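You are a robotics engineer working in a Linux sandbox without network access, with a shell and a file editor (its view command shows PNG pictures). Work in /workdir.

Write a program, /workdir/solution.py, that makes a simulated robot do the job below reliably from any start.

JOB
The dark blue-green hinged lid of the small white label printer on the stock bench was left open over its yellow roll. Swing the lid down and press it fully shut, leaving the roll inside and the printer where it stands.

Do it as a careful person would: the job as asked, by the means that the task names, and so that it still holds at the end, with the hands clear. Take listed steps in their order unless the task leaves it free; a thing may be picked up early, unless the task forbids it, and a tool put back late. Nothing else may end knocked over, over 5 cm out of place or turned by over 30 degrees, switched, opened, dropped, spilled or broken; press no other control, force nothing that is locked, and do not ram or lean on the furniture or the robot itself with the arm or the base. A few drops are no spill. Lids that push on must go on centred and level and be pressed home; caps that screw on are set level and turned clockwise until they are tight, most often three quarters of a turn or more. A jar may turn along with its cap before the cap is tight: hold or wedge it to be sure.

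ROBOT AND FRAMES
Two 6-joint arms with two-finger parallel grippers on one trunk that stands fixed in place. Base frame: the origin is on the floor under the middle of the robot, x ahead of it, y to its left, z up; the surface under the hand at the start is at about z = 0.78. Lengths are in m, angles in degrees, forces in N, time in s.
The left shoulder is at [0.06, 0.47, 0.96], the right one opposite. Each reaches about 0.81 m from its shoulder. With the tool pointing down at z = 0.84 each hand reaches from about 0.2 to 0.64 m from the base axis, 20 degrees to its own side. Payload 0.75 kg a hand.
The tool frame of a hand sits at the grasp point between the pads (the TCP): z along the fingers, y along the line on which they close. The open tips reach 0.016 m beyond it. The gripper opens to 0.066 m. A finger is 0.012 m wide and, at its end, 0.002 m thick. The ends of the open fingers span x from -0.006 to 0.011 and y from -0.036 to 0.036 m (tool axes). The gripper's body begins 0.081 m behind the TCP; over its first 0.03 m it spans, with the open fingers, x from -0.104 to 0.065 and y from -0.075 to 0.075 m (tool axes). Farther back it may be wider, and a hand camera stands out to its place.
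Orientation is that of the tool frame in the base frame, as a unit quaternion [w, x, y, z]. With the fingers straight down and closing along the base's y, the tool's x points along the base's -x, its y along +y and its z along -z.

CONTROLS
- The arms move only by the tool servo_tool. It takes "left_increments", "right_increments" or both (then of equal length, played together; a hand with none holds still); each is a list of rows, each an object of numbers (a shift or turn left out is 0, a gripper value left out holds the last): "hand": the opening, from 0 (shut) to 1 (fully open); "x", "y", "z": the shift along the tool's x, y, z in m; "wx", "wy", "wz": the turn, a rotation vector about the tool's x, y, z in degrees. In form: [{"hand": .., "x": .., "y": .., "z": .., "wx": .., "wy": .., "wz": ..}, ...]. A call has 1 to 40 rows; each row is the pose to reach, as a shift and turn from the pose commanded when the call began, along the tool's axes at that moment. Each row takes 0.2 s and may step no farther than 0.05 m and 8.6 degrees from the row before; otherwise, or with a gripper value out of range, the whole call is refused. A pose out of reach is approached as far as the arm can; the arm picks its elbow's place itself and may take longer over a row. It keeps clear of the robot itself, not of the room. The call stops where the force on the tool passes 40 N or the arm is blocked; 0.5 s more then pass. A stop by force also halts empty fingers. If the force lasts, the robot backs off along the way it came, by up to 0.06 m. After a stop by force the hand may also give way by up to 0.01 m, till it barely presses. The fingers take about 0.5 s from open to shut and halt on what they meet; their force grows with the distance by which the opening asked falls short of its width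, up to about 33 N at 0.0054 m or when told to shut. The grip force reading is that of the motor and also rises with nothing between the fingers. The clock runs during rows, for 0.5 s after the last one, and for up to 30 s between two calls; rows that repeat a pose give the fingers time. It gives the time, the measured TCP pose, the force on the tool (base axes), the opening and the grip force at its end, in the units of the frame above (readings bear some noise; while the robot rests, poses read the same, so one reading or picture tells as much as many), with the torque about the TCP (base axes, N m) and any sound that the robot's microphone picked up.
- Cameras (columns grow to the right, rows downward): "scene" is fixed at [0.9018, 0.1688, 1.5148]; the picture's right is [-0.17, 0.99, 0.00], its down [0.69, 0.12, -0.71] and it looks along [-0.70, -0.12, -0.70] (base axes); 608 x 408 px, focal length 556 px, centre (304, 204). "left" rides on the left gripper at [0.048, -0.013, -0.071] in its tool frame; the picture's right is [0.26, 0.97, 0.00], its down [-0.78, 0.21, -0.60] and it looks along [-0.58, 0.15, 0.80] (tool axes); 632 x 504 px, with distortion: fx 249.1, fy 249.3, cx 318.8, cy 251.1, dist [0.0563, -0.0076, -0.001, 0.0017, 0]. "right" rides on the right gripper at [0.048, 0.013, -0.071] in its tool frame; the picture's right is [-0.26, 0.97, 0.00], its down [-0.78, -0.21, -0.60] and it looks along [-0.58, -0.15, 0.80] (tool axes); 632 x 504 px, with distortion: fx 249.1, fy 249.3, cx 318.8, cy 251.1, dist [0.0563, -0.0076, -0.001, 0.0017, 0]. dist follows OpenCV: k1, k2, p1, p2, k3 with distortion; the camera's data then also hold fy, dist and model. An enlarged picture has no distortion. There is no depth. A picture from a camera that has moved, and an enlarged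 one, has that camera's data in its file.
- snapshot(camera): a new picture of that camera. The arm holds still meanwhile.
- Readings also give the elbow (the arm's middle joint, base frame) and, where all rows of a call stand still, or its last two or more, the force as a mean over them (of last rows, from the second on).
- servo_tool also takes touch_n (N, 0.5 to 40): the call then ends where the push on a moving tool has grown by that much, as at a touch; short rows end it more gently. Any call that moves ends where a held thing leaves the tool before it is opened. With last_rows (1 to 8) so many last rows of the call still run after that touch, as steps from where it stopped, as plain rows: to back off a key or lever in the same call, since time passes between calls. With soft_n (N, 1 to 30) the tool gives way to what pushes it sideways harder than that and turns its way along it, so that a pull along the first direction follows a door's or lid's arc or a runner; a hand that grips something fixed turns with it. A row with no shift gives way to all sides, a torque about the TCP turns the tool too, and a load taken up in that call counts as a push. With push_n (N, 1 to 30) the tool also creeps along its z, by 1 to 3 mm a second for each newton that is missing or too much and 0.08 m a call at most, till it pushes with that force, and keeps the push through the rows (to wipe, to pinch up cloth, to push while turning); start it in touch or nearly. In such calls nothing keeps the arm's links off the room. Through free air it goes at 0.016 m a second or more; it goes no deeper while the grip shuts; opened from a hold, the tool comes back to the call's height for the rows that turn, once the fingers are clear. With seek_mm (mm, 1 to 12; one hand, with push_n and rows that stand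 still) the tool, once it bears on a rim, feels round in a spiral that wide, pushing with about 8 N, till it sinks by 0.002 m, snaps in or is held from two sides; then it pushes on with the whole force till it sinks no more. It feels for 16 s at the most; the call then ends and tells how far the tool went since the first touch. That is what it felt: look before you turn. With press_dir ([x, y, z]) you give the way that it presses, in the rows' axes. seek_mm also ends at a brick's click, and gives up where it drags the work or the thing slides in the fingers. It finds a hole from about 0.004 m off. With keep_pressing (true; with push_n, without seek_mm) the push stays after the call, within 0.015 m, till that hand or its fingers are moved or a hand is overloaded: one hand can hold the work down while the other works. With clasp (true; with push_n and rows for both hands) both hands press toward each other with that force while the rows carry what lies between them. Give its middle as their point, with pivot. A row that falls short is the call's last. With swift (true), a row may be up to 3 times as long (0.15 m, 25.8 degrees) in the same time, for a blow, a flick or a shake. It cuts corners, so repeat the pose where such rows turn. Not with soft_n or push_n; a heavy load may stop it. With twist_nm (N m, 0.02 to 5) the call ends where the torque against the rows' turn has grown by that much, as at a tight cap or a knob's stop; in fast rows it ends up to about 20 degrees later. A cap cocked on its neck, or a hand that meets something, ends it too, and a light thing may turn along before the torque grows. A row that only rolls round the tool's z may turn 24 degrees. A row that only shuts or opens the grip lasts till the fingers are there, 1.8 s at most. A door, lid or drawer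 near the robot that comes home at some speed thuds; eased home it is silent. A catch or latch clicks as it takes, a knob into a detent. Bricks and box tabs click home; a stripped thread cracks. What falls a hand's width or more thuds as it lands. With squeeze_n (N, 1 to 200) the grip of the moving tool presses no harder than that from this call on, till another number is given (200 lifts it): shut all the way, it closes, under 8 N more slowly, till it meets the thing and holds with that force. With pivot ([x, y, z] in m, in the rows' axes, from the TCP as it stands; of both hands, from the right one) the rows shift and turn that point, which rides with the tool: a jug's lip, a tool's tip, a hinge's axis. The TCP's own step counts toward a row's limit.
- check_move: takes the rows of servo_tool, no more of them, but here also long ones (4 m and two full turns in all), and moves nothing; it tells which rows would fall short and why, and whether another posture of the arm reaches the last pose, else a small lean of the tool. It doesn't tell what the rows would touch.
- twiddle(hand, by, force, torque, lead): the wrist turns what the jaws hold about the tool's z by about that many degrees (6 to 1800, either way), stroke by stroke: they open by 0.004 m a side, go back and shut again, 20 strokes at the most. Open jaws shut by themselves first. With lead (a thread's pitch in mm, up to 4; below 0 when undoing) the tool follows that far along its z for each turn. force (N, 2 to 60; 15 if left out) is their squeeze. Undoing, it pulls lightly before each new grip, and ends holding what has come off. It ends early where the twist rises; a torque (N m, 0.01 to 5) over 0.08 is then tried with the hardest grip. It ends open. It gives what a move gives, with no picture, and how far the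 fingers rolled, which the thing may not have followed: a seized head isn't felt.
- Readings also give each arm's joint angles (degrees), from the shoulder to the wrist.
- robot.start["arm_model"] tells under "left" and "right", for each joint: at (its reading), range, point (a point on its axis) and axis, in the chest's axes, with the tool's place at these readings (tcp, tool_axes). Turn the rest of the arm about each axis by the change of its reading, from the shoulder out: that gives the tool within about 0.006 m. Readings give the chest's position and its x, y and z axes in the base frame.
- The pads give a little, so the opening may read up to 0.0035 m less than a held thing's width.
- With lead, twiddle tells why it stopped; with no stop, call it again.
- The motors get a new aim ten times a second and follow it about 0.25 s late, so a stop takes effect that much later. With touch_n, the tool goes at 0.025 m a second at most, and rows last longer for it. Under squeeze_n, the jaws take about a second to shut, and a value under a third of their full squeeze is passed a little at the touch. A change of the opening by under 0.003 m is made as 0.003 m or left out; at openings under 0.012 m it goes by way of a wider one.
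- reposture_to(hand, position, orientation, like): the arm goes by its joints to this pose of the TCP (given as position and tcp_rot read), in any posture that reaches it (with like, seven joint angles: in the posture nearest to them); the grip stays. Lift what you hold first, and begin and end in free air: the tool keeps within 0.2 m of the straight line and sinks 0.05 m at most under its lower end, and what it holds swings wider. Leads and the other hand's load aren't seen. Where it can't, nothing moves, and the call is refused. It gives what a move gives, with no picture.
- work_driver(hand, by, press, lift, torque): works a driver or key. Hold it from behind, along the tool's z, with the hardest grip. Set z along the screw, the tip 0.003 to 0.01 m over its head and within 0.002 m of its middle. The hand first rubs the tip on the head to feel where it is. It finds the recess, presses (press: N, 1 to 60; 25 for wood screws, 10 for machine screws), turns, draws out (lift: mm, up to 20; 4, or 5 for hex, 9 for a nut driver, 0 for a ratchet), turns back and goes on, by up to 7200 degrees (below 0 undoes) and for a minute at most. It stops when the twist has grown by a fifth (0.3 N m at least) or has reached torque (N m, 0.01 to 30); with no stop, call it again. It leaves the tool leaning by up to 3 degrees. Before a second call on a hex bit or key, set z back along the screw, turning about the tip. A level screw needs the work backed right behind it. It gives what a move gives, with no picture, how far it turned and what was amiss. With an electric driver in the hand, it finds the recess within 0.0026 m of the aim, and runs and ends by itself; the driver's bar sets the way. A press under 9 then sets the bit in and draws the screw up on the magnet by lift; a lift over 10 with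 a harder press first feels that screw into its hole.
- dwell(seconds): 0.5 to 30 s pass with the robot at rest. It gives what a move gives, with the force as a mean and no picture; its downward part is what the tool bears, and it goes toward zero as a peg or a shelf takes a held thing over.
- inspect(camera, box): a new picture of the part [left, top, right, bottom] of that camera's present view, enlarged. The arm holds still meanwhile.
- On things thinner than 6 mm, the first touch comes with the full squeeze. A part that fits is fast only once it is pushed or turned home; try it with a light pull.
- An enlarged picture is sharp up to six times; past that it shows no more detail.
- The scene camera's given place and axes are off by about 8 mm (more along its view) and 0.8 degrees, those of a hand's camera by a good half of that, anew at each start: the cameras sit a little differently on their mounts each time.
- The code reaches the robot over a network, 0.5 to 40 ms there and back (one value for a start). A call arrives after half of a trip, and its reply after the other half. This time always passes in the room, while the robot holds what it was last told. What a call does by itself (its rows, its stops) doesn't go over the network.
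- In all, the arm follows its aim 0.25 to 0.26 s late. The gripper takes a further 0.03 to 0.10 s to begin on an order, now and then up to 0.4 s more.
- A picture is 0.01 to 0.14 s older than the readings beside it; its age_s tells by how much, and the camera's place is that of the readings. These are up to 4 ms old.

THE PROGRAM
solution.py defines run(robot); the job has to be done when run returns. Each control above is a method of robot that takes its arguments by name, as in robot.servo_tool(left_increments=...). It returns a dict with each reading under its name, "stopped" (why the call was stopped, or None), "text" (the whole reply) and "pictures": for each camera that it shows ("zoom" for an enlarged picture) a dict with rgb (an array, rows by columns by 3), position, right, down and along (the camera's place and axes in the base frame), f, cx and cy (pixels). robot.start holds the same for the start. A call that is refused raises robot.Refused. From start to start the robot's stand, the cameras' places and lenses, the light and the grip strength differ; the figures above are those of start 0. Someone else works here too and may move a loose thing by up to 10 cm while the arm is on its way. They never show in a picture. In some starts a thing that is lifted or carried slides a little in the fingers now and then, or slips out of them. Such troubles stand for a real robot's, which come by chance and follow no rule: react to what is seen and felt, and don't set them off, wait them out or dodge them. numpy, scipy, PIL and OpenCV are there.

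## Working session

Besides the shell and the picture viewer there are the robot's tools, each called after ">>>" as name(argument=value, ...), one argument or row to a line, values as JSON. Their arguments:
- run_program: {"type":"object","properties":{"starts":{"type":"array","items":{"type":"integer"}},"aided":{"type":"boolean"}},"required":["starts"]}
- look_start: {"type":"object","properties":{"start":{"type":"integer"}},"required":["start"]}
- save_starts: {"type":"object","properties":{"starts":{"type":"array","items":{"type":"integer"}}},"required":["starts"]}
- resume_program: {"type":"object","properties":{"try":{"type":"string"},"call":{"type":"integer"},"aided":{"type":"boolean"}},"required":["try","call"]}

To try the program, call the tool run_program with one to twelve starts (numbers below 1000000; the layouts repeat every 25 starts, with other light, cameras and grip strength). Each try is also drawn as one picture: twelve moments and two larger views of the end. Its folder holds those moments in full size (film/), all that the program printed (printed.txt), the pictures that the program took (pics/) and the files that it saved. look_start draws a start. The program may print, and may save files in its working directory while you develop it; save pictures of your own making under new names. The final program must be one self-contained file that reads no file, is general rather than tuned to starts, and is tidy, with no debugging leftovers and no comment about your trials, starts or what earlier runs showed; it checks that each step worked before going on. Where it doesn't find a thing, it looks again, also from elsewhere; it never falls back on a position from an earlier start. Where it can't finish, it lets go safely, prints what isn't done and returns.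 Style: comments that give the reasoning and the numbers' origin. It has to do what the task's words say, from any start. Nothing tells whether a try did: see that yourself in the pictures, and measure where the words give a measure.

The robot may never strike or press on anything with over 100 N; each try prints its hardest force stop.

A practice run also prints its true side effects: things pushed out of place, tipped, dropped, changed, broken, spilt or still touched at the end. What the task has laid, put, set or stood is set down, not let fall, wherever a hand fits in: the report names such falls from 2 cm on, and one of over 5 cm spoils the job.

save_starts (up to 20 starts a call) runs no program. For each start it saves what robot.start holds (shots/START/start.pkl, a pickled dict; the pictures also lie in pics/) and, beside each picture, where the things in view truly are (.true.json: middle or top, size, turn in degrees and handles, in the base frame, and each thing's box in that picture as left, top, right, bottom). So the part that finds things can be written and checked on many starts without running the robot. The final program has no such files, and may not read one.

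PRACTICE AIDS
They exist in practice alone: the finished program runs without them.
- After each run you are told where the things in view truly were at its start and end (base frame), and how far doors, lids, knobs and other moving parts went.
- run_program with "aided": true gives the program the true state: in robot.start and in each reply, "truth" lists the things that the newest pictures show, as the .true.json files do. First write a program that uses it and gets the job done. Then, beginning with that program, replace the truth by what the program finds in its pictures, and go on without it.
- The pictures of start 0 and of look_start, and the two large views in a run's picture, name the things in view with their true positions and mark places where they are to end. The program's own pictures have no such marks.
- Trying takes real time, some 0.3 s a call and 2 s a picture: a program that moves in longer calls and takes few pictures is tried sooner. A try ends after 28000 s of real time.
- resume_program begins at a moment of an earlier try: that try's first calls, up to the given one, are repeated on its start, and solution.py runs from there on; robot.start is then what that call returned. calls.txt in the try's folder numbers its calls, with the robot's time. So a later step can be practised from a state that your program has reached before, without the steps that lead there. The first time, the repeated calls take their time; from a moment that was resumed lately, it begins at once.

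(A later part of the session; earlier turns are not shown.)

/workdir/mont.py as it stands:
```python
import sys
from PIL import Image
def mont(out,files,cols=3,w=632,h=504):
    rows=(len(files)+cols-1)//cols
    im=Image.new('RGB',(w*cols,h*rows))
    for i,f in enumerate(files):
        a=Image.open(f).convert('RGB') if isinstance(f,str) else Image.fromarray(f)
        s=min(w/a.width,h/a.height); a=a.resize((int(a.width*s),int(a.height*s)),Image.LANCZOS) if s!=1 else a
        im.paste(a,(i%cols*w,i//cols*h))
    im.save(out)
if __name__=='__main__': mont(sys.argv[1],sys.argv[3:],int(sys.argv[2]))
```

>>> run_program(
  starts=[0,1,2,10,14,18],
  aided=true,
)

```text
start 0: the program ran to its end; ended at 23 s after 21 calls; force stops 0; side effects: none; picture: runs/005_start0/film.png
truly, at the start (base frame, m): printer lid middle [0.572, 0.1, 0.906], turned to 100.1 degrees (shut 0.0, open 105.0); printer power switch middle [0.389, 0.122, 0.856], slid to 0.014 (shut 0.0, open 0.014); print key middle [0.389, 0.07, 0.851], slid to -0.0 (shut 0.0, open 0.004); surface spray trigger middle [0.548, 0.31, 1.005], turned to -0.0 degrees (shut 0.0, open 20.0); label printer middle [0.438, 0.1, 0.815], turned -90.0 degrees; label roll middle [0.483, 0.1, 0.826], turned 0.0 degrees; surface spray middle [0.585, 0.31, 0.915], turned 0.0 degrees; label printer cord middle [0.556, 0.187, 0.796]; sponge middle [0.58, -0.065, 0.796]; kitchen scale tare button middle [0.549, -0.265, 0.799], slid to -0.0 (shut 0.0, open 0.002)
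truly, at the end (base frame, m): printer lid middle [0.484, 0.1, 0.872], turned to -0.0 degrees (shut 0.0, open 105.0); printer power switch middle [0.389, 0.122, 0.856], slid to 0.014 (shut 0.0, open 0.014); print key middle [0.389, 0.07, 0.852], slid to -0.0 (shut 0.0, open 0.004); label printer middle [0.438, 0.1, 0.815], turned -90.0 degrees; surface spray trigger middle [0.548, 0.31, 1.005], turned to -0.0 degrees (shut 0.0, open 20.0); label printer cord middle [0.556, 0.187, 0.796]; surface spray middle [0.585, 0.31, 0.915], turned 0.0 degrees; label printer plug middle [0.64, 0.23, 0.801], turned -91.0 degrees; sponge middle [0.58, -0.065, 0.796]; top drawer middle [0.511, 0.105, 0.671], slid to 0.0 (shut 0.0, open 0.475); kitchen scale tare button middle [0.549, -0.265, 0.799], slid to -0.0 (shut 0.0, open 0.002)
truly, parts that move: printer lid turns from 0 (shut) to 105 (open) degrees: 100.1 at the start, -0 to 100.1 on the way, -0 at the end; printer power switch slides from 0 (shut) to 14 (open) mm: 14 at the start, 14 to 14 on the way, 14 at the end; print key slides from 0 (shut) to 4 (open) mm: -0 at the start, -0 to -0 on the way, -0 at the end; surface spray trigger turns from 0 (shut) to 20 (open) degrees: -0 at the start, -0 to -0 on the way, -0 at the end; kitchen scale tare button slides from 0 (shut) to 2 (open) mm: -0 at the start, -0 to -0 on the way, -0 at the end; top drawer slides from 0 (shut) to 475 (open) mm: 0 at the start, 0 to 0 on the way, 0 at the end; second drawer slides from 0 (shut) to 475 (open) mm: 0 at the start, 0 to 0 on the way, 0 at the end
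park t 1.8 cmd [ 0.27 -0.22  1.09] tip [ 0.2723 -0.2171  1.0859] lean 0/0 F [8.9, 11.6, 5.7] elb 87.7 None {}
solution.py:33: RuntimeWarning: invalid value encountered in arccos
  print(tag,'t',r['time_s'],'cmd',tip-s.o,'tip',s.tip()-s.o,'lean %.0f/%.0f'%(np.degrees(np.arccos(-R.as_matrix()[2,2])),np.degrees(np.arccos(-s.pose()[1].as_matrix()[2,2]))),'F',r[s.h+'_force'],'elb',r[s.h+'_joint angles'][3],r['stopped'],extra)
look t 3.7 cmd [-0.14   0.025  0.145] tip [-0.1427  0.0262  0.1458] lean nan/0 F [-15.4, 14.3, -8.3] elb 62.2 None {}
    lid 100.1 [0.438, 0.1, 0.815]
    lid 100.1 [0.438, 0.1, 0.815]
hover t 6.5 cmd [0.085 0.    0.16 ] tip [0.0812 0.0003 0.1585] lean 45/44 F [-21.6, 14.5, -5.5] elb 54.4 None {}
down t 7.6 cmd [0.09 0.   0.12] tip [ 0.0873 -0.0004  0.1195] lean 42/41 F [-22.8, 14.7, -4.6] elb 54.1 None {}
    lid 100.1 [0.438, 0.1, 0.815]
arc t 12.2 cmd [-0.0837  0.      0.0624] tip [-0.0815  0.0008  0.0672] lean 2/2 F [-4.5, 5.1, 1.3] elb 54.4 None {}
up t 13.1 cmd [-0.1   0.    0.09] tip [-0.0997  0.0034  0.0746] lean 0/2 F [-6.6, 5.8, -7.6] elb 52.9 None {}
    lid 20.8 [0.438, 0.1, 0.815]
on t 14.9 cmd [-0.1    0.     0.032] tip [-0.0966 -0.0002  0.0378] lean 0/0 F [3.7, -3.6, 5.9] elb 59.7 None {}
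press t 15.8 cmd [-0.1    0.     0.026] tip [-0.0968 -0.0004  0.0337] lean 0/0 F [3.9, -3.2, 7.4] elb 60.3 None {}
up t 17.0 cmd [-0.1   0.    0.09] tip [-0.0991  0.0013  0.076 ] lean 0/2 F [-7.4, 7.8, -6.2] elb 51.9 None {}
    lid 2.6 [0.438, 0.1, 0.815]
on t 18.9 cmd [-0.1    0.     0.026] tip [-0.0989 -0.0001  0.032 ] lean 0/0 F [12.3, -10.6, 13.5] elb 60.6 None {}
press t 19.9 cmd [-0.1    0.     0.021] tip [-0.0996 -0.0003  0.0294] lean 0/0 F [6.2, -6.7, 13.6] elb 61.1 None {'heard': 'click'}
up t 21.0 cmd [-0.1   0.    0.09] tip [-0.1026  0.0013  0.0711] lean 0/2 F [-3.7, 4.4, -7.9] elb 52.9 None {}
    lid -0.0 [0.438, 0.1, 0.815]
look t 22.6 cmd [-0.14   0.025  0.145] tip [-0.1377  0.0252  0.133 ] lean nan/1 F [17.2, -17.0, 3.5] elb 61.8 None {}
    lid -0.0 [0.438, 0.1, 0.815]
    lid -0.0 [0.438, 0.1, 0.815]

start 1: the program ran to its end; ended at 26 s after 23 calls; force stops 0; side effects: none; picture: runs/005_start1/film.png
truly, at the start (base frame, m): printer lid middle [0.522, 0.05, 0.906], turned to 100.1 degrees (shut 0.0, open 105.0); printer power switch middle [0.339, 0.072, 0.856], slid to 0.014 (shut 0.0, open 0.014); surface spray trigger middle [0.498, 0.26, 1.005], turned to -0.0 degrees (shut 0.0, open 20.0); print key middle [0.339, 0.02, 0.851], slid to -0.0 (shut 0.0, open 0.004); label printer middle [0.388, 0.05, 0.815], turned -90.0 degrees; label roll middle [0.433, 0.05, 0.826], turned 0.0 degrees; surface spray middle [0.535, 0.26, 0.915], turned 0.0 degrees; label printer cord middle [0.506, 0.137, 0.796]; sponge middle [0.53, -0.115, 0.796]; kitchen scale tare button middle [0.499, -0.315, 0.799], slid to -0.0 (shut 0.0, open 0.002)
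truly, at the end (base frame, m): printer lid middle [0.434, 0.05, 0.872], turned to -0.0 degrees (shut 0.0, open 105.0); printer power switch middle [0.339, 0.072, 0.856], slid to 0.014 (shut 0.0, open 0.014); print key middle [0.339, 0.02, 0.852], slid to -0.0 (shut 0.0, open 0.004); label printer middle [0.388, 0.05, 0.815], turned -90.0 degrees; surface spray trigger middle [0.498, 0.26, 1.005], turned to -0.0 degrees (shut 0.0, open 20.0); label printer cord middle [0.506, 0.137, 0.796]; surface spray middle [0.535, 0.26, 0.915], turned 0.0 degrees; label printer plug middle [0.59, 0.18, 0.801], turned -91.0 degrees; sponge middle [0.53, -0.115, 0.796]; kitchen scale tare button middle [0.499, -0.315, 0.799], slid to -0.0 (shut 0.0, open 0.002); soft roll pack middle [0.515, -0.425, 0.794], turned -82.0 degrees; kitchen scale middle [0.585, -0.26, 0.789], turned -90.0 degrees
truly, parts that move: printer lid turns from 0 (shut) to 105 (open) degrees: 100.1 at the start, -0 to 100.1 on the way, -0 at the end; printer power switch slides from 0 (shut) to 14 (open) mm: 14 at the start, 14 to 14 on the way, 14 at the end; surface spray trigger turns from 0 (shut) to 20 (open) degrees: -0 at the start, -0 to -0 on the way, -0 at the end; print key slides from 0 (shut) to 4 (open) mm: -0 at the start, -0 to -0 on the way, -0 at the end; kitchen scale tare button slides from 0 (shut) to 2 (open) mm: -0 at the start, -0 to -0 on the way, -0 at the end; top drawer slides from 0 (shut) to 475 (open) mm: 0 at the start, 0 to 0 on the way, 0 at the end
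park t 1.6 cmd [ 0.27 -0.22  1.09] tip [ 0.2704 -0.216   1.0868] lean 0/1 F [9.5, 11.6, 7.9] elb 87.0 None {}
look t 3.5 cmd [-0.14   0.025  0.145] tip [-0.1422  0.0276  0.1465] lean 0/0 F [-11.1, 14.2, -5.3] elb 60.2 None {}
    lid 100.1 [0.388, 0.05, 0.815]
    lid 100.1 [0.388, 0.05, 0.815]
hover t 6.6 cmd [0.085 0.    0.16 ] tip [0.0816 0.0011 0.1586] lean 42/41 F [-17.7, 14.5, -4.6] elb 54.8 None {}
down t 7.7 cmd [0.09 0.   0.12] tip [0.0873 0.0004 0.1204] lean 39/39 F [-16.7, 13.8, -3.2] elb 54.7 None {}
    lid 100.1 [0.388, 0.05, 0.815]
arc t 12.5 cmd [-0.0837  0.      0.0624] tip [-0.0832  0.001   0.0648] lean 2/2 F [-11.0, 13.2, -3.5] elb 54.1 None {}
up t 13.5 cmd [-0.1   0.    0.09] tip [-0.0998  0.0016  0.0826] lean 0/1 F [-11.8, 14.8, -7.4] elb 50.7 None {}
    lid 20.8 [0.388, 0.05, 0.815]
on t 15.3 cmd [-0.1    0.     0.032] tip [-0.098  -0.0013  0.0387] lean 0/0 F [3.6, -4.6, 7.6] elb 58.0 None {}
press t 16.2 cmd [-0.1    0.     0.026] tip [-0.0981 -0.0012  0.0333] lean 0/0 F [4.0, -4.1, 6.7] elb 58.7 None {}
up t 17.4 cmd [-0.1   0.    0.09] tip [-0.1003  0.0008  0.0782] lean 0/1 F [-8.2, 8.0, -7.2] elb 50.1 None {}
    lid 2.6 [0.388, 0.05, 0.815]
on t 19.4 cmd [-0.1    0.     0.026] tip [-0.099  -0.001   0.0321] lean 0/0 F [6.2, -8.3, 10.5] elb 58.8 None {}
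press t 20.3 cmd [-0.1    0.     0.021] tip [-0.0993 -0.0009  0.0308] lean 0/0 F [10.0, -12.3, 16.4] elb 59.1 None {}
press t 21.3 cmd [-0.1    0.     0.016] tip [-0.0997 -0.0009  0.0295] lean 0/0 F [4.9, -5.6, 16.9] elb 59.7 None {}
press t 22.2 cmd [-0.1    0.     0.011] tip [-0.1001 -0.001   0.0278] lean 0/0 F [3.3, -3.6, 20.2] elb 60.0 None {'heard': 'click'}
up t 23.6 cmd [-0.1   0.    0.09] tip [-0.1016  0.0002  0.0769] lean 0/1 F [-8.7, 9.6, -7.7] elb 50.7 None {}
    lid -0.0 [0.388, 0.05, 0.815]
look t 25.6 cmd [-0.14   0.025  0.145] tip [-0.1366  0.0219  0.1335] lean 0/1 F [15.1, -18.2, 4.3] elb 58.7 None {}
    lid -0.0 [0.388, 0.05, 0.815]
    lid -0.0 [0.388, 0.05, 0.815]

start 2: the program ran to its end; ended at 24 s after 22 calls; force stops 0; side effects: none; picture: runs/005_start2/film.png
truly, at the start (base frame, m): printer lid middle [0.572, 0.05, 0.906], turned to 100.1 degrees (shut 0.0, open 105.0); surface spray trigger middle [0.548, 0.26, 1.005], turned to -0.0 degrees (shut 0.0, open 20.0); printer power switch middle [0.389, 0.072, 0.856], slid to 0.014 (shut 0.0, open 0.014); print key middle [0.389, 0.02, 0.851], slid to -0.0 (shut 0.0, open 0.004); label printer middle [0.438, 0.05, 0.815], turned -90.0 degrees; label roll middle [0.483, 0.05, 0.826], turned 0.0 degrees; surface spray middle [0.585, 0.26, 0.915], turned 0.0 degrees; label printer cord middle [0.556, 0.137, 0.796]; sponge middle [0.58, -0.115, 0.796]
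truly, at the end (base frame, m): printer lid middle [0.484, 0.05, 0.872], turned to -0.0 degrees (shut 0.0, open 105.0); printer power switch middle [0.389, 0.072, 0.856], slid to 0.014 (shut 0.0, open 0.014); print key middle [0.389, 0.02, 0.852], slid to -0.0 (shut 0.0, open 0.004); label printer middle [0.438, 0.05, 0.815], turned -90.0 degrees; surface spray trigger middle [0.548, 0.26, 1.005], turned to -0.0 degrees (shut 0.0, open 20.0); label printer cord middle [0.556, 0.137, 0.796]; surface spray middle [0.585, 0.26, 0.915], turned 0.0 degrees; label printer plug middle [0.64, 0.18, 0.801], turned -91.0 degrees; sponge middle [0.58, -0.115, 0.796]; top drawer middle [0.511, 0.055, 0.671], slid to 0.0 (shut 0.0, open 0.475); kitchen scale tare button middle [0.549, -0.315, 0.799], slid to -0.0 (shut 0.0, open 0.002)
truly, parts that move: printer lid turns from 0 (shut) to 105 (open) degrees: 100.1 at the start, -0 to 100.1 on the way, -0 at the end; surface spray trigger turns from 0 (shut) to 20 (open) degrees: -0 at the start, -0 to -0 on the way, -0 at the end; printer power switch slides from 0 (shut) to 14 (open) mm: 14 at the start, 14 to 14 on the way, 14 at the end; print key slides from 0 (shut) to 4 (open) mm: -0 at the start, -0 to -0 on the way, -0 at the end; kitchen scale tare button slides from 0 (shut) to 2 (open) mm: -0 at the start, -0 to -0 on the way, -0 at the end; top drawer slides from 0 (shut) to 475 (open) mm: 0 at the start, 0 to 0 on the way, 0 at the end; second drawer slides from 0 (shut) to 475 (open) mm: 0 at the start, 0 to 0 on the way, 0 at the end
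park t 1.8 cmd [ 0.27 -0.22  1.09] tip [ 0.2717 -0.2178  1.0861] lean 0/1 F [8.9, 11.6, 7.8] elb 87.5 None {}
look t 3.7 cmd [-0.14   0.025  0.145] tip [-0.1436  0.0274  0.1467] lean 5/5 F [-15.1, 17.5, -6.3] elb 54.9 None {}
    lid 100.1 [0.438, 0.05, 0.815]
    lid 100.1 [0.438, 0.05, 0.815]
hover t 6.8 cmd [0.085 0.    0.16 ] tip [0.0814 0.0002 0.1603] lean 53/52 F [-20.9, 14.7, -3.9] elb 54.5 None {}
down t 7.9 cmd [0.09 0.   0.12] tip [ 0.0887 -0.0013  0.1215] lean 50/50 F [-19.9, 14.0, -2.1] elb 53.1 None {}
    lid 100.1 [0.438, 0.05, 0.815]
arc t 12.5 cmd [-0.0837  0.      0.0624] tip [-0.0825  0.001   0.0662] lean 11/11 F [-10.9, 13.1, -1.4] elb 54.6 None {}
up t 13.5 cmd [-0.1   0.    0.09] tip [-0.0995  0.0013  0.0907] lean 7/7 F [-18.7, 20.4, -6.1] elb 48.1 None {}
    lid 20.2 [0.438, 0.05, 0.815]
on t 15.3 cmd [-0.1    0.     0.032] tip [-0.0987 -0.0021  0.0384] lean 7/8 F [2.7, -4.7, 6.1] elb 56.1 None {}
press t 16.2 cmd [-0.1    0.     0.026] tip [-0.0988 -0.0017  0.0345] lean 7/8 F [6.3, -7.0, 9.7] elb 56.8 None {}
up t 17.4 cmd [-0.1   0.    0.09] tip [-0.101   0.0006  0.0802] lean 7/6 F [-11.7, 12.8, -7.1] elb 48.1 None {}
    lid 2.6 [0.438, 0.05, 0.815]
on t 19.4 cmd [-0.1    0.     0.026] tip [-0.0993 -0.0015  0.0348] lean 7/8 F [5.2, -6.4, 8.4] elb 56.7 None {}
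press t 20.3 cmd [-0.1    0.     0.021] tip [-0.0993 -0.0018  0.0325] lean 7/8 F [6.3, -7.4, 12.6] elb 57.2 None {}
press t 21.2 cmd [-0.1    0.     0.016] tip [-0.0993 -0.0025  0.0306] lean 7/8 F [4.8, -6.5, 15.9] elb 57.6 None {'heard': 'click'}
up t 22.4 cmd [-0.1   0.    0.09] tip [-0.1003 -0.001   0.0842] lean 7/6 F [-12.8, 14.4, -6.9] elb 47.0 None {}
    lid -0.0 [0.438, 0.05, 0.815]
look t 24.2 cmd [-0.14   0.025  0.145] tip [-0.1362  0.0236  0.13  ] lean 5/4 F [18.4, -20.1, 5.2] elb 54.1 None {}
    lid -0.0 [0.438, 0.05, 0.815]
    lid -0.0 [0.438, 0.05, 0.815]

start 10: the program ran to its end; ended at 27 s after 24 calls; force stops 0; side effects: none; picture: runs/005_start10/film.png
truly, at the start (base frame, m): printer lid middle [0.522, 0.05, 0.906], turned to 100.1 degrees (shut 0.0, open 105.0); surface spray trigger middle [0.498, 0.26, 1.005], turned to -0.0 degrees (shut 0.0, open 20.0); print key middle [0.339, 0.02, 0.851], slid to -0.0 (shut 0.0, open 0.004); printer power switch middle [0.339, 0.072, 0.856], slid to 0.014 (shut 0.0, open 0.014); surface spray middle [0.535, 0.26, 0.915], turned 0.0 degrees; label printer middle [0.388, 0.05, 0.815], turned -90.0 degrees; label roll middle [0.433, 0.05, 0.826], turned 0.0 degrees; label printer cord middle [0.506, 0.137, 0.796]; label printer plug middle [0.59, 0.18, 0.801], turned -91.0 degrees; sponge middle [0.53, -0.115, 0.796]; kitchen scale tare button middle [0.499, -0.315, 0.799], slid to -0.0 (shut 0.0, open 0.002); kitchen scale middle [0.585, -0.26, 0.789], turned -90.0 degrees
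truly, at the end (base frame, m): printer lid middle [0.434, 0.05, 0.872], turned to -0.0 degrees (shut 0.0, open 105.0); printer power switch middle [0.339, 0.072, 0.856], slid to 0.014 (shut 0.0, open 0.014); print key middle [0.339, 0.02, 0.852], slid to -0.0 (shut 0.0, open 0.004); label printer middle [0.388, 0.05, 0.815], turned -90.0 degrees; surface spray trigger middle [0.498, 0.26, 1.005], turned to -0.0 degrees (shut 0.0, open 20.0); label printer cord middle [0.506, 0.137, 0.796]; surface spray middle [0.535, 0.26, 0.915], turned 0.0 degrees; label printer plug middle [0.59, 0.18, 0.801], turned -91.0 degrees; sponge middle [0.53, -0.115, 0.796]; kitchen scale tare button middle [0.499, -0.315, 0.799], slid to -0.0 (shut 0.0, open 0.002); soft roll pack middle [0.515, -0.425, 0.794], turned -82.0 degrees; kitchen scale middle [0.585, -0.26, 0.789], turned -90.0 degrees
truly, parts that move: printer lid turns from 0 (shut) to 105 (open) degrees: 100.1 at the start, 0 to 100.1 on the way, -0 at the end; surface spray trigger turns from 0 (shut) to 20 (open) degrees: -0 at the start, -0 to -0 on the way, -0 at the end; print key slides from 0 (shut) to 4 (open) mm: -0 at the start, -0 to -0 on the way, -0 at the end; printer power switch slides from 0 (shut) to 14 (open) mm: 14 at the start, 14 to 14 on the way, 14 at the end; kitchen scale tare button slides from 0 (shut) to 2 (open) mm: -0 at the start, -0 to -0 on the way, -0 at the end
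park t 2.0 cmd [ 0.27 -0.22  1.09] tip [ 0.2719 -0.2169  1.0888] lean 0/0 F [8.2, 10.9, 5.6] elb 87.2 None {}
look t 4.0 cmd [-0.14   0.025  0.145] tip [-0.1395  0.0273  0.1459] lean 0/0 F [-12.5, 18.5, -8.7] elb 60.4 None {}
    lid 100.1 [0.388, 0.05, 0.815]
    lid 100.1 [0.388, 0.05, 0.815]
hover t 7.0 cmd [0.085 0.    0.16 ] tip [0.0824 0.0028 0.1592] lean 42/41 F [-19.5, 15.8, -5.3] elb 54.5 None {}
down t 8.2 cmd [0.09 0.   0.12] tip [0.0885 0.0009 0.1232] lean 39/39 F [-10.5, 8.0, -1.0] elb 54.5 None {}
    lid 100.1 [0.388, 0.05, 0.815]
arc t 12.8 cmd [-0.0837  0.      0.0624] tip [-0.0822  0.0013  0.0634] lean 2/2 F [-16.4, 20.5, -5.5] elb 53.9 None {}
up t 13.8 cmd [-0.1   0.    0.09] tip [-0.0994  0.0017  0.0796] lean 0/1 F [-9.5, 12.8, -8.0] elb 50.6 None {}
    lid 19.3 [0.388, 0.05, 0.815]
on t 15.6 cmd [-0.1    0.     0.032] tip [-0.0992 -0.0006  0.0361] lean 0/0 F [5.8, -8.3, 6.4] elb 58.5 None {}
press t 16.5 cmd [-0.1    0.     0.026] tip [-0.0993 -0.0008  0.0345] lean 0/0 F [10.9, -14.7, 14.5] elb 59.1 None {}
up t 17.7 cmd [-0.1   0.    0.09] tip [-0.1002  0.0016  0.0803] lean 0/1 F [-10.4, 12.6, -8.4] elb 50.8 None {}
    lid 2.6 [0.388, 0.05, 0.815]
on t 19.7 cmd [-0.1    0.     0.026] tip [-0.0989 -0.0011  0.0347] lean 0/0 F [6.8, -8.9, 11.7] elb 59.0 None {}
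press t 20.6 cmd [-0.1    0.     0.021] tip [-0.0991 -0.0012  0.0341] lean 0/1 F [6.7, -10.0, 20.5] elb 59.2 None {}
press t 21.6 cmd [-0.1    0.     0.016] tip [-0.0991 -0.0012  0.0339] lean 0/1 F [3.9, -7.0, 23.4] elb 59.8 None {}
press t 22.5 cmd [-0.1    0.     0.011] tip [-0.0991 -0.0014  0.0337] lean 0/1 F [3.2, -5.4, 26.2] elb 60.2 None {}
press t 23.5 cmd [-0.1    0.     0.006] tip [-0.0992 -0.0023  0.0308] lean 0/1 F [-0.5, -0.6, 24.6] elb 60.8 None {'heard': 'click'}
up t 25.0 cmd [-0.1   0.    0.09] tip [-0.1008  0.0008  0.0818] lean 0/1 F [-9.6, 11.9, -6.6] elb 50.8 None {}
    lid -0.0 [0.388, 0.05, 0.815]
look t 27.0 cmd [-0.14   0.025  0.145] tip [-0.1388  0.0229  0.1312] lean 0/1 F [13.2, -18.5, 3.2] elb 59.8 None {}
    lid -0.0 [0.388, 0.05, 0.815]
    lid -0.0 [0.388, 0.05, 0.815]

start 14: the program ran to its end; ended at 24 s after 22 calls; force stops 0; side effects: none; picture: runs/005_start14/film.png
truly, at the start (base frame, m): printer lid middle [0.572, 0.05, 0.906], turned to 100.1 degrees (shut 0.0, open 105.0); print key middle [0.389, 0.02, 0.851], slid to -0.0 (shut 0.0, open 0.004); printer power switch middle [0.389, 0.072, 0.856], slid to 0.014 (shut 0.0, open 0.014); surface spray trigger middle [0.548, 0.26, 1.005], turned to -0.0 degrees (shut 0.0, open 20.0); label printer middle [0.438, 0.05, 0.815], turned -90.0 degrees; label roll middle [0.483, 0.05, 0.826], turned 0.0 degrees; sponge middle [0.58, -0.115, 0.796]; surface spray middle [0.585, 0.26, 0.915], turned 0.0 degrees; label printer cord middle [0.556, 0.137, 0.796]; kitchen scale tare button middle [0.549, -0.315, 0.799], slid to -0.0 (shut 0.0, open 0.002)
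truly, at the end (base frame, m): printer lid middle [0.484, 0.05, 0.872], turned to -0.0 degrees (shut 0.0, open 105.0); printer power switch middle [0.389, 0.072, 0.856], slid to 0.014 (shut 0.0, open 0.014); print key middle [0.389, 0.02, 0.852], slid to -0.0 (shut 0.0, open 0.004); label printer middle [0.438, 0.05, 0.815], turned -90.0 degrees; surface spray trigger middle [0.548, 0.26, 1.005], turned to -0.0 degrees (shut 0.0, open 20.0); label printer cord middle [0.556, 0.137, 0.796]; surface spray middle [0.585, 0.26, 0.915], turned 0.0 degrees; label printer plug middle [0.64, 0.18, 0.801], turned -91.0 degrees; sponge middle [0.58, -0.115, 0.796]; top drawer middle [0.511, 0.055, 0.671], slid to 0.0 (shut 0.0, open 0.475); kitchen scale tare button middle [0.549, -0.315, 0.799], slid to -0.0 (shut 0.0, open 0.002)
truly, parts that move: printer lid turns from 0 (shut) to 105 (open) degrees: 100.1 at the start, -0 to 100.1 on the way, -0 at the end; print key slides from 0 (shut) to 4 (open) mm: -0 at the start, -0 to -0 on the way, -0 at the end; printer power switch slides from 0 (shut) to 14 (open) mm: 14 at the start, 14 to 14 on the way, 14 at the end; surface spray trigger turns from 0 (shut) to 20 (open) degrees: -0 at the start, -0 to -0 on the way, -0 at the end; kitchen scale tare button slides from 0 (shut) to 2 (open) mm: -0 at the start, -0 to -0 on the way, -0 at the end; top drawer slides from 0 (shut) to 475 (open) mm: 0 at the start, 0 to 0 on the way, 0 at the end; second drawer slides from 0 (shut) to 475 (open) mm: 0 at the start, 0 to 0 on the way, 0 at the end
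park t 1.6 cmd [ 0.27 -0.22  1.09] tip [ 0.2722 -0.2173  1.0872] lean 0/0 F [8.1, 11.1, 6.6] elb 87.5 None {}
look t 3.7 cmd [-0.14   0.025  0.145] tip [-0.1424  0.0278  0.1494] lean 5/5 F [-13.5, 13.1, -4.9] elb 54.8 None {}
    lid 100.1 [0.438, 0.05, 0.815]
    lid 100.1 [0.438, 0.05, 0.815]
hover t 6.7 cmd [0.085 0.    0.16 ] tip [ 0.0807 -0.      0.1587] lean 53/52 F [-17.9, 12.6, -2.3] elb 54.6 None {}
down t 7.8 cmd [0.09 0.   0.12] tip [ 0.0868 -0.0009  0.1213] lean 50/50 F [-19.2, 15.2, -1.8] elb 54.1 None {}
    lid 100.1 [0.438, 0.05, 0.815]
arc t 12.4 cmd [-0.0837  0.      0.0624] tip [-0.0811 -0.0006  0.0681] lean 11/12 F [-1.5, 3.9, 1.7] elb 54.3 None {}
up t 13.4 cmd [-0.1   0.    0.09] tip [-0.0992  0.0005  0.0924] lean 7/7 F [-16.9, 17.4, -6.5] elb 47.7 None {}
    lid 21.4 [0.438, 0.05, 0.815]
on t 15.2 cmd [-0.1    0.     0.032] tip [-0.0992 -0.0012  0.0394] lean 7/8 F [1.3, -1.6, 6.1] elb 56.0 None {}
press t 16.1 cmd [-0.1    0.     0.026] tip [-0.0986 -0.0016  0.0349] lean 7/8 F [2.2, -3.3, 8.9] elb 56.6 None {}
up t 17.2 cmd [-0.1   0.    0.09] tip [-0.1004  0.      0.0827] lean 7/6 F [-10.3, 11.7, -7.0] elb 47.6 None {}
    lid 2.6 [0.438, 0.05, 0.815]
on t 19.2 cmd [-0.1    0.     0.026] tip [-0.0996 -0.0013  0.0342] lean 7/8 F [6.2, -6.5, 11.5] elb 56.7 None {}
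press t 20.1 cmd [-0.1    0.     0.021] tip [-0.0995 -0.0011  0.0332] lean 7/8 F [5.0, -6.9, 17.4] elb 57.2 None {}
press t 21.1 cmd [-0.1    0.     0.016] tip [-0.0993 -0.0019  0.0313] lean 7/8 F [-2.3, 1.3, 13.3] elb 57.6 None {'heard': 'click'}
up t 22.2 cmd [-0.1   0.    0.09] tip [-0.1004 -0.0007  0.0827] lean 7/7 F [-10.8, 11.2, -5.5] elb 47.6 None {}
    lid -0.0 [0.438, 0.05, 0.815]
look t 23.9 cmd [-0.14   0.025  0.145] tip [-0.1365  0.0231  0.1308] lean 5/4 F [16.9, -18.7, 2.7] elb 53.7 None {}
    lid -0.0 [0.438, 0.05, 0.815]
    lid -0.0 [0.438, 0.05, 0.815]

start 18: the program ran to its end; ended at 24 s after 22 calls; force stops 0; side effects: none; picture: runs/005_start18/film.png
truly, at the start (base frame, m): printer lid middle [0.572, 0.05, 0.906], turned to 100.1 degrees (shut 0.0, open 105.0); print key middle [0.389, 0.02, 0.851], slid to -0.0 (shut 0.0, open 0.004); printer power switch middle [0.389, 0.072, 0.856], slid to 0.014 (shut 0.0, open 0.014); surface spray trigger middle [0.548, 0.26, 1.005], turned to -0.0 degrees (shut 0.0, open 20.0); label printer middle [0.438, 0.05, 0.815], turned -90.0 degrees; label roll middle [0.483, 0.05, 0.826], turned 0.0 degrees; surface spray middle [0.585, 0.26, 0.915], turned 0.0 degrees; sponge middle [0.58, -0.115, 0.796]; label printer cord middle [0.556, 0.137, 0.796]; kitchen scale tare button middle [0.549, -0.315, 0.799], slid to -0.0 (shut 0.0, open 0.002)
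truly, at the end (base frame, m): printer lid middle [0.484, 0.05, 0.872], turned to -0.0 degrees (shut 0.0, open 105.0); printer power switch middle [0.389, 0.072, 0.856], slid to 0.014 (shut 0.0, open 0.014); print key middle [0.389, 0.02, 0.852], slid to -0.0 (shut 0.0, open 0.004); label printer middle [0.438, 0.05, 0.815], turned -90.0 degrees; surface spray trigger middle [0.548, 0.26, 1.005], turned to -0.0 degrees (shut 0.0, open 20.0); label printer cord middle [0.556, 0.137, 0.796]; surface spray middle [0.585, 0.26, 0.915], turned 0.0 degrees; label printer plug middle [0.64, 0.18, 0.801], turned -91.0 degrees; sponge middle [0.58, -0.115, 0.796]; top drawer middle [0.511, 0.055, 0.671], slid to 0.0 (shut 0.0, open 0.475); kitchen scale tare button middle [0.549, -0.315, 0.799], slid to -0.0 (shut 0.0, open 0.002)
truly, parts that move: printer lid turns from 0 (shut) to 105 (open) degrees: 100.1 at the start, -0 to 100.1 on the way, -0 at the end; print key slides from 0 (shut) to 4 (open) mm: -0 at the start, -0 to -0 on the way, -0 at the end; printer power switch slides from 0 (shut) to 14 (open) mm: 14 at the start, 14 to 14 on the way, 14 at the end; surface spray trigger turns from 0 (shut) to 20 (open) degrees: -0 at the start, -0 to -0 on the way, -0 at the end; kitchen scale tare button slides from 0 (shut) to 2 (open) mm: -0 at the start, -0 to -0 on the way, -0 at the end; top drawer slides from 0 (shut) to 475 (open) mm: 0 at the start, 0 to 0 on the way, 0 at the end; second drawer slides from 0 (shut) to 475 (open) mm: 0 at the start, 0 to 0 on the way, 0 at the end
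park t 2.0 cmd [ 0.27 -0.22  1.09] tip [ 0.2728 -0.216   1.0853] lean 0/0 F [8.3, 11.0, 7.2] elb 87.4 None {}
look t 4.1 cmd [-0.14   0.025  0.145] tip [-0.1442  0.0282  0.1478] lean 5/5 F [-15.1, 15.7, -5.9] elb 55.8 None {}
    lid 100.1 [0.438, 0.05, 0.815]
    lid 100.1 [0.438, 0.05, 0.815]
hover t 7.1 cmd [0.085 0.    0.16 ] tip [0.0791 0.0005 0.1587] lean 53/52 F [-17.7, 12.1, -2.9] elb 55.5 None {}
down t 8.3 cmd [0.09 0.   0.12] tip [ 0.0857 -0.0012  0.1217] lean 50/50 F [-19.0, 13.3, -2.9] elb 54.3 None {}
    lid 100.1 [0.438, 0.05, 0.815]
arc t 12.9 cmd [-0.0837  0.      0.0624] tip [-0.0825 -0.0017  0.0664] lean 11/12 F [-11.5, 12.6, -1.7] elb 54.0 None {}
up t 13.8 cmd [-0.1   0.    0.09] tip [-0.0998  0.0012  0.0905] lean 7/7 F [-16.0, 18.9, -5.4] elb 48.2 None {}
    lid 21.5 [0.438, 0.05, 0.815]
on t 15.6 cmd [-0.1    0.     0.032] tip [-0.0991 -0.0007  0.0391] lean 7/8 F [2.0, -2.8, 6.4] elb 56.5 None {}
press t 16.5 cmd [-0.1    0.     0.026] tip [-0.0994 -0.0009  0.0329] lean 7/8 F [2.6, -2.4, 5.7] elb 57.1 None {}
up t 17.6 cmd [-0.1   0.    0.09] tip [-0.1001 -0.0006  0.0826] lean 7/6 F [-12.0, 12.3, -6.7] elb 46.9 None {}
    lid 2.6 [0.438, 0.05, 0.815]
on t 19.6 cmd [-0.1    0.     0.026] tip [-0.0986 -0.0019  0.0332] lean 7/7 F [2.6, -3.3, 5.9] elb 56.3 None {}
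press t 20.5 cmd [-0.1    0.     0.021] tip [-0.0989 -0.002   0.0312] lean 7/8 F [8.7, -10.9, 16.4] elb 56.7 None {}
press t 21.5 cmd [-0.1    0.     0.016] tip [-0.0996 -0.0021  0.0283] lean 7/8 F [4.3, -5.4, 14.6] elb 57.4 None {'heard': 'click'}
up t 22.6 cmd [-0.1   0.    0.09] tip [-0.1015 -0.0001  0.0755] lean 7/6 F [-5.9, 8.2, -7.1] elb 47.6 None {}
    lid -0.0 [0.438, 0.05, 0.815]
look t 24.4 cmd [-0.14   0.025  0.145] tip [-0.1357  0.0225  0.129 ] lean 5/4 F [17.1, -20.0, 4.1] elb 53.2 None {}
    lid -0.0 [0.438, 0.05, 0.815]
    lid -0.0 [0.438, 0.05, 0.815]
```

```bash
cd /workdir; ls runs/005_start0; python3 -c "
import pickle
from mont import mont
F=[]
for s in (0,1,2,10,14,18):
    pv,log=pickle.load(open(f'runs/005_start{s}/log.pkl','rb'))
    L={(t,c):z['pictures'][c]['rgb'] for t,c,z in log}
    F+=[L[t,'left'] for t in ('look','half','ajar','end')]
mont('pics/a.png',F,4,442,353)
"
```

```text
calls.txt
film
film.png
log.pkl
pics
printed.txt
solution.py
```

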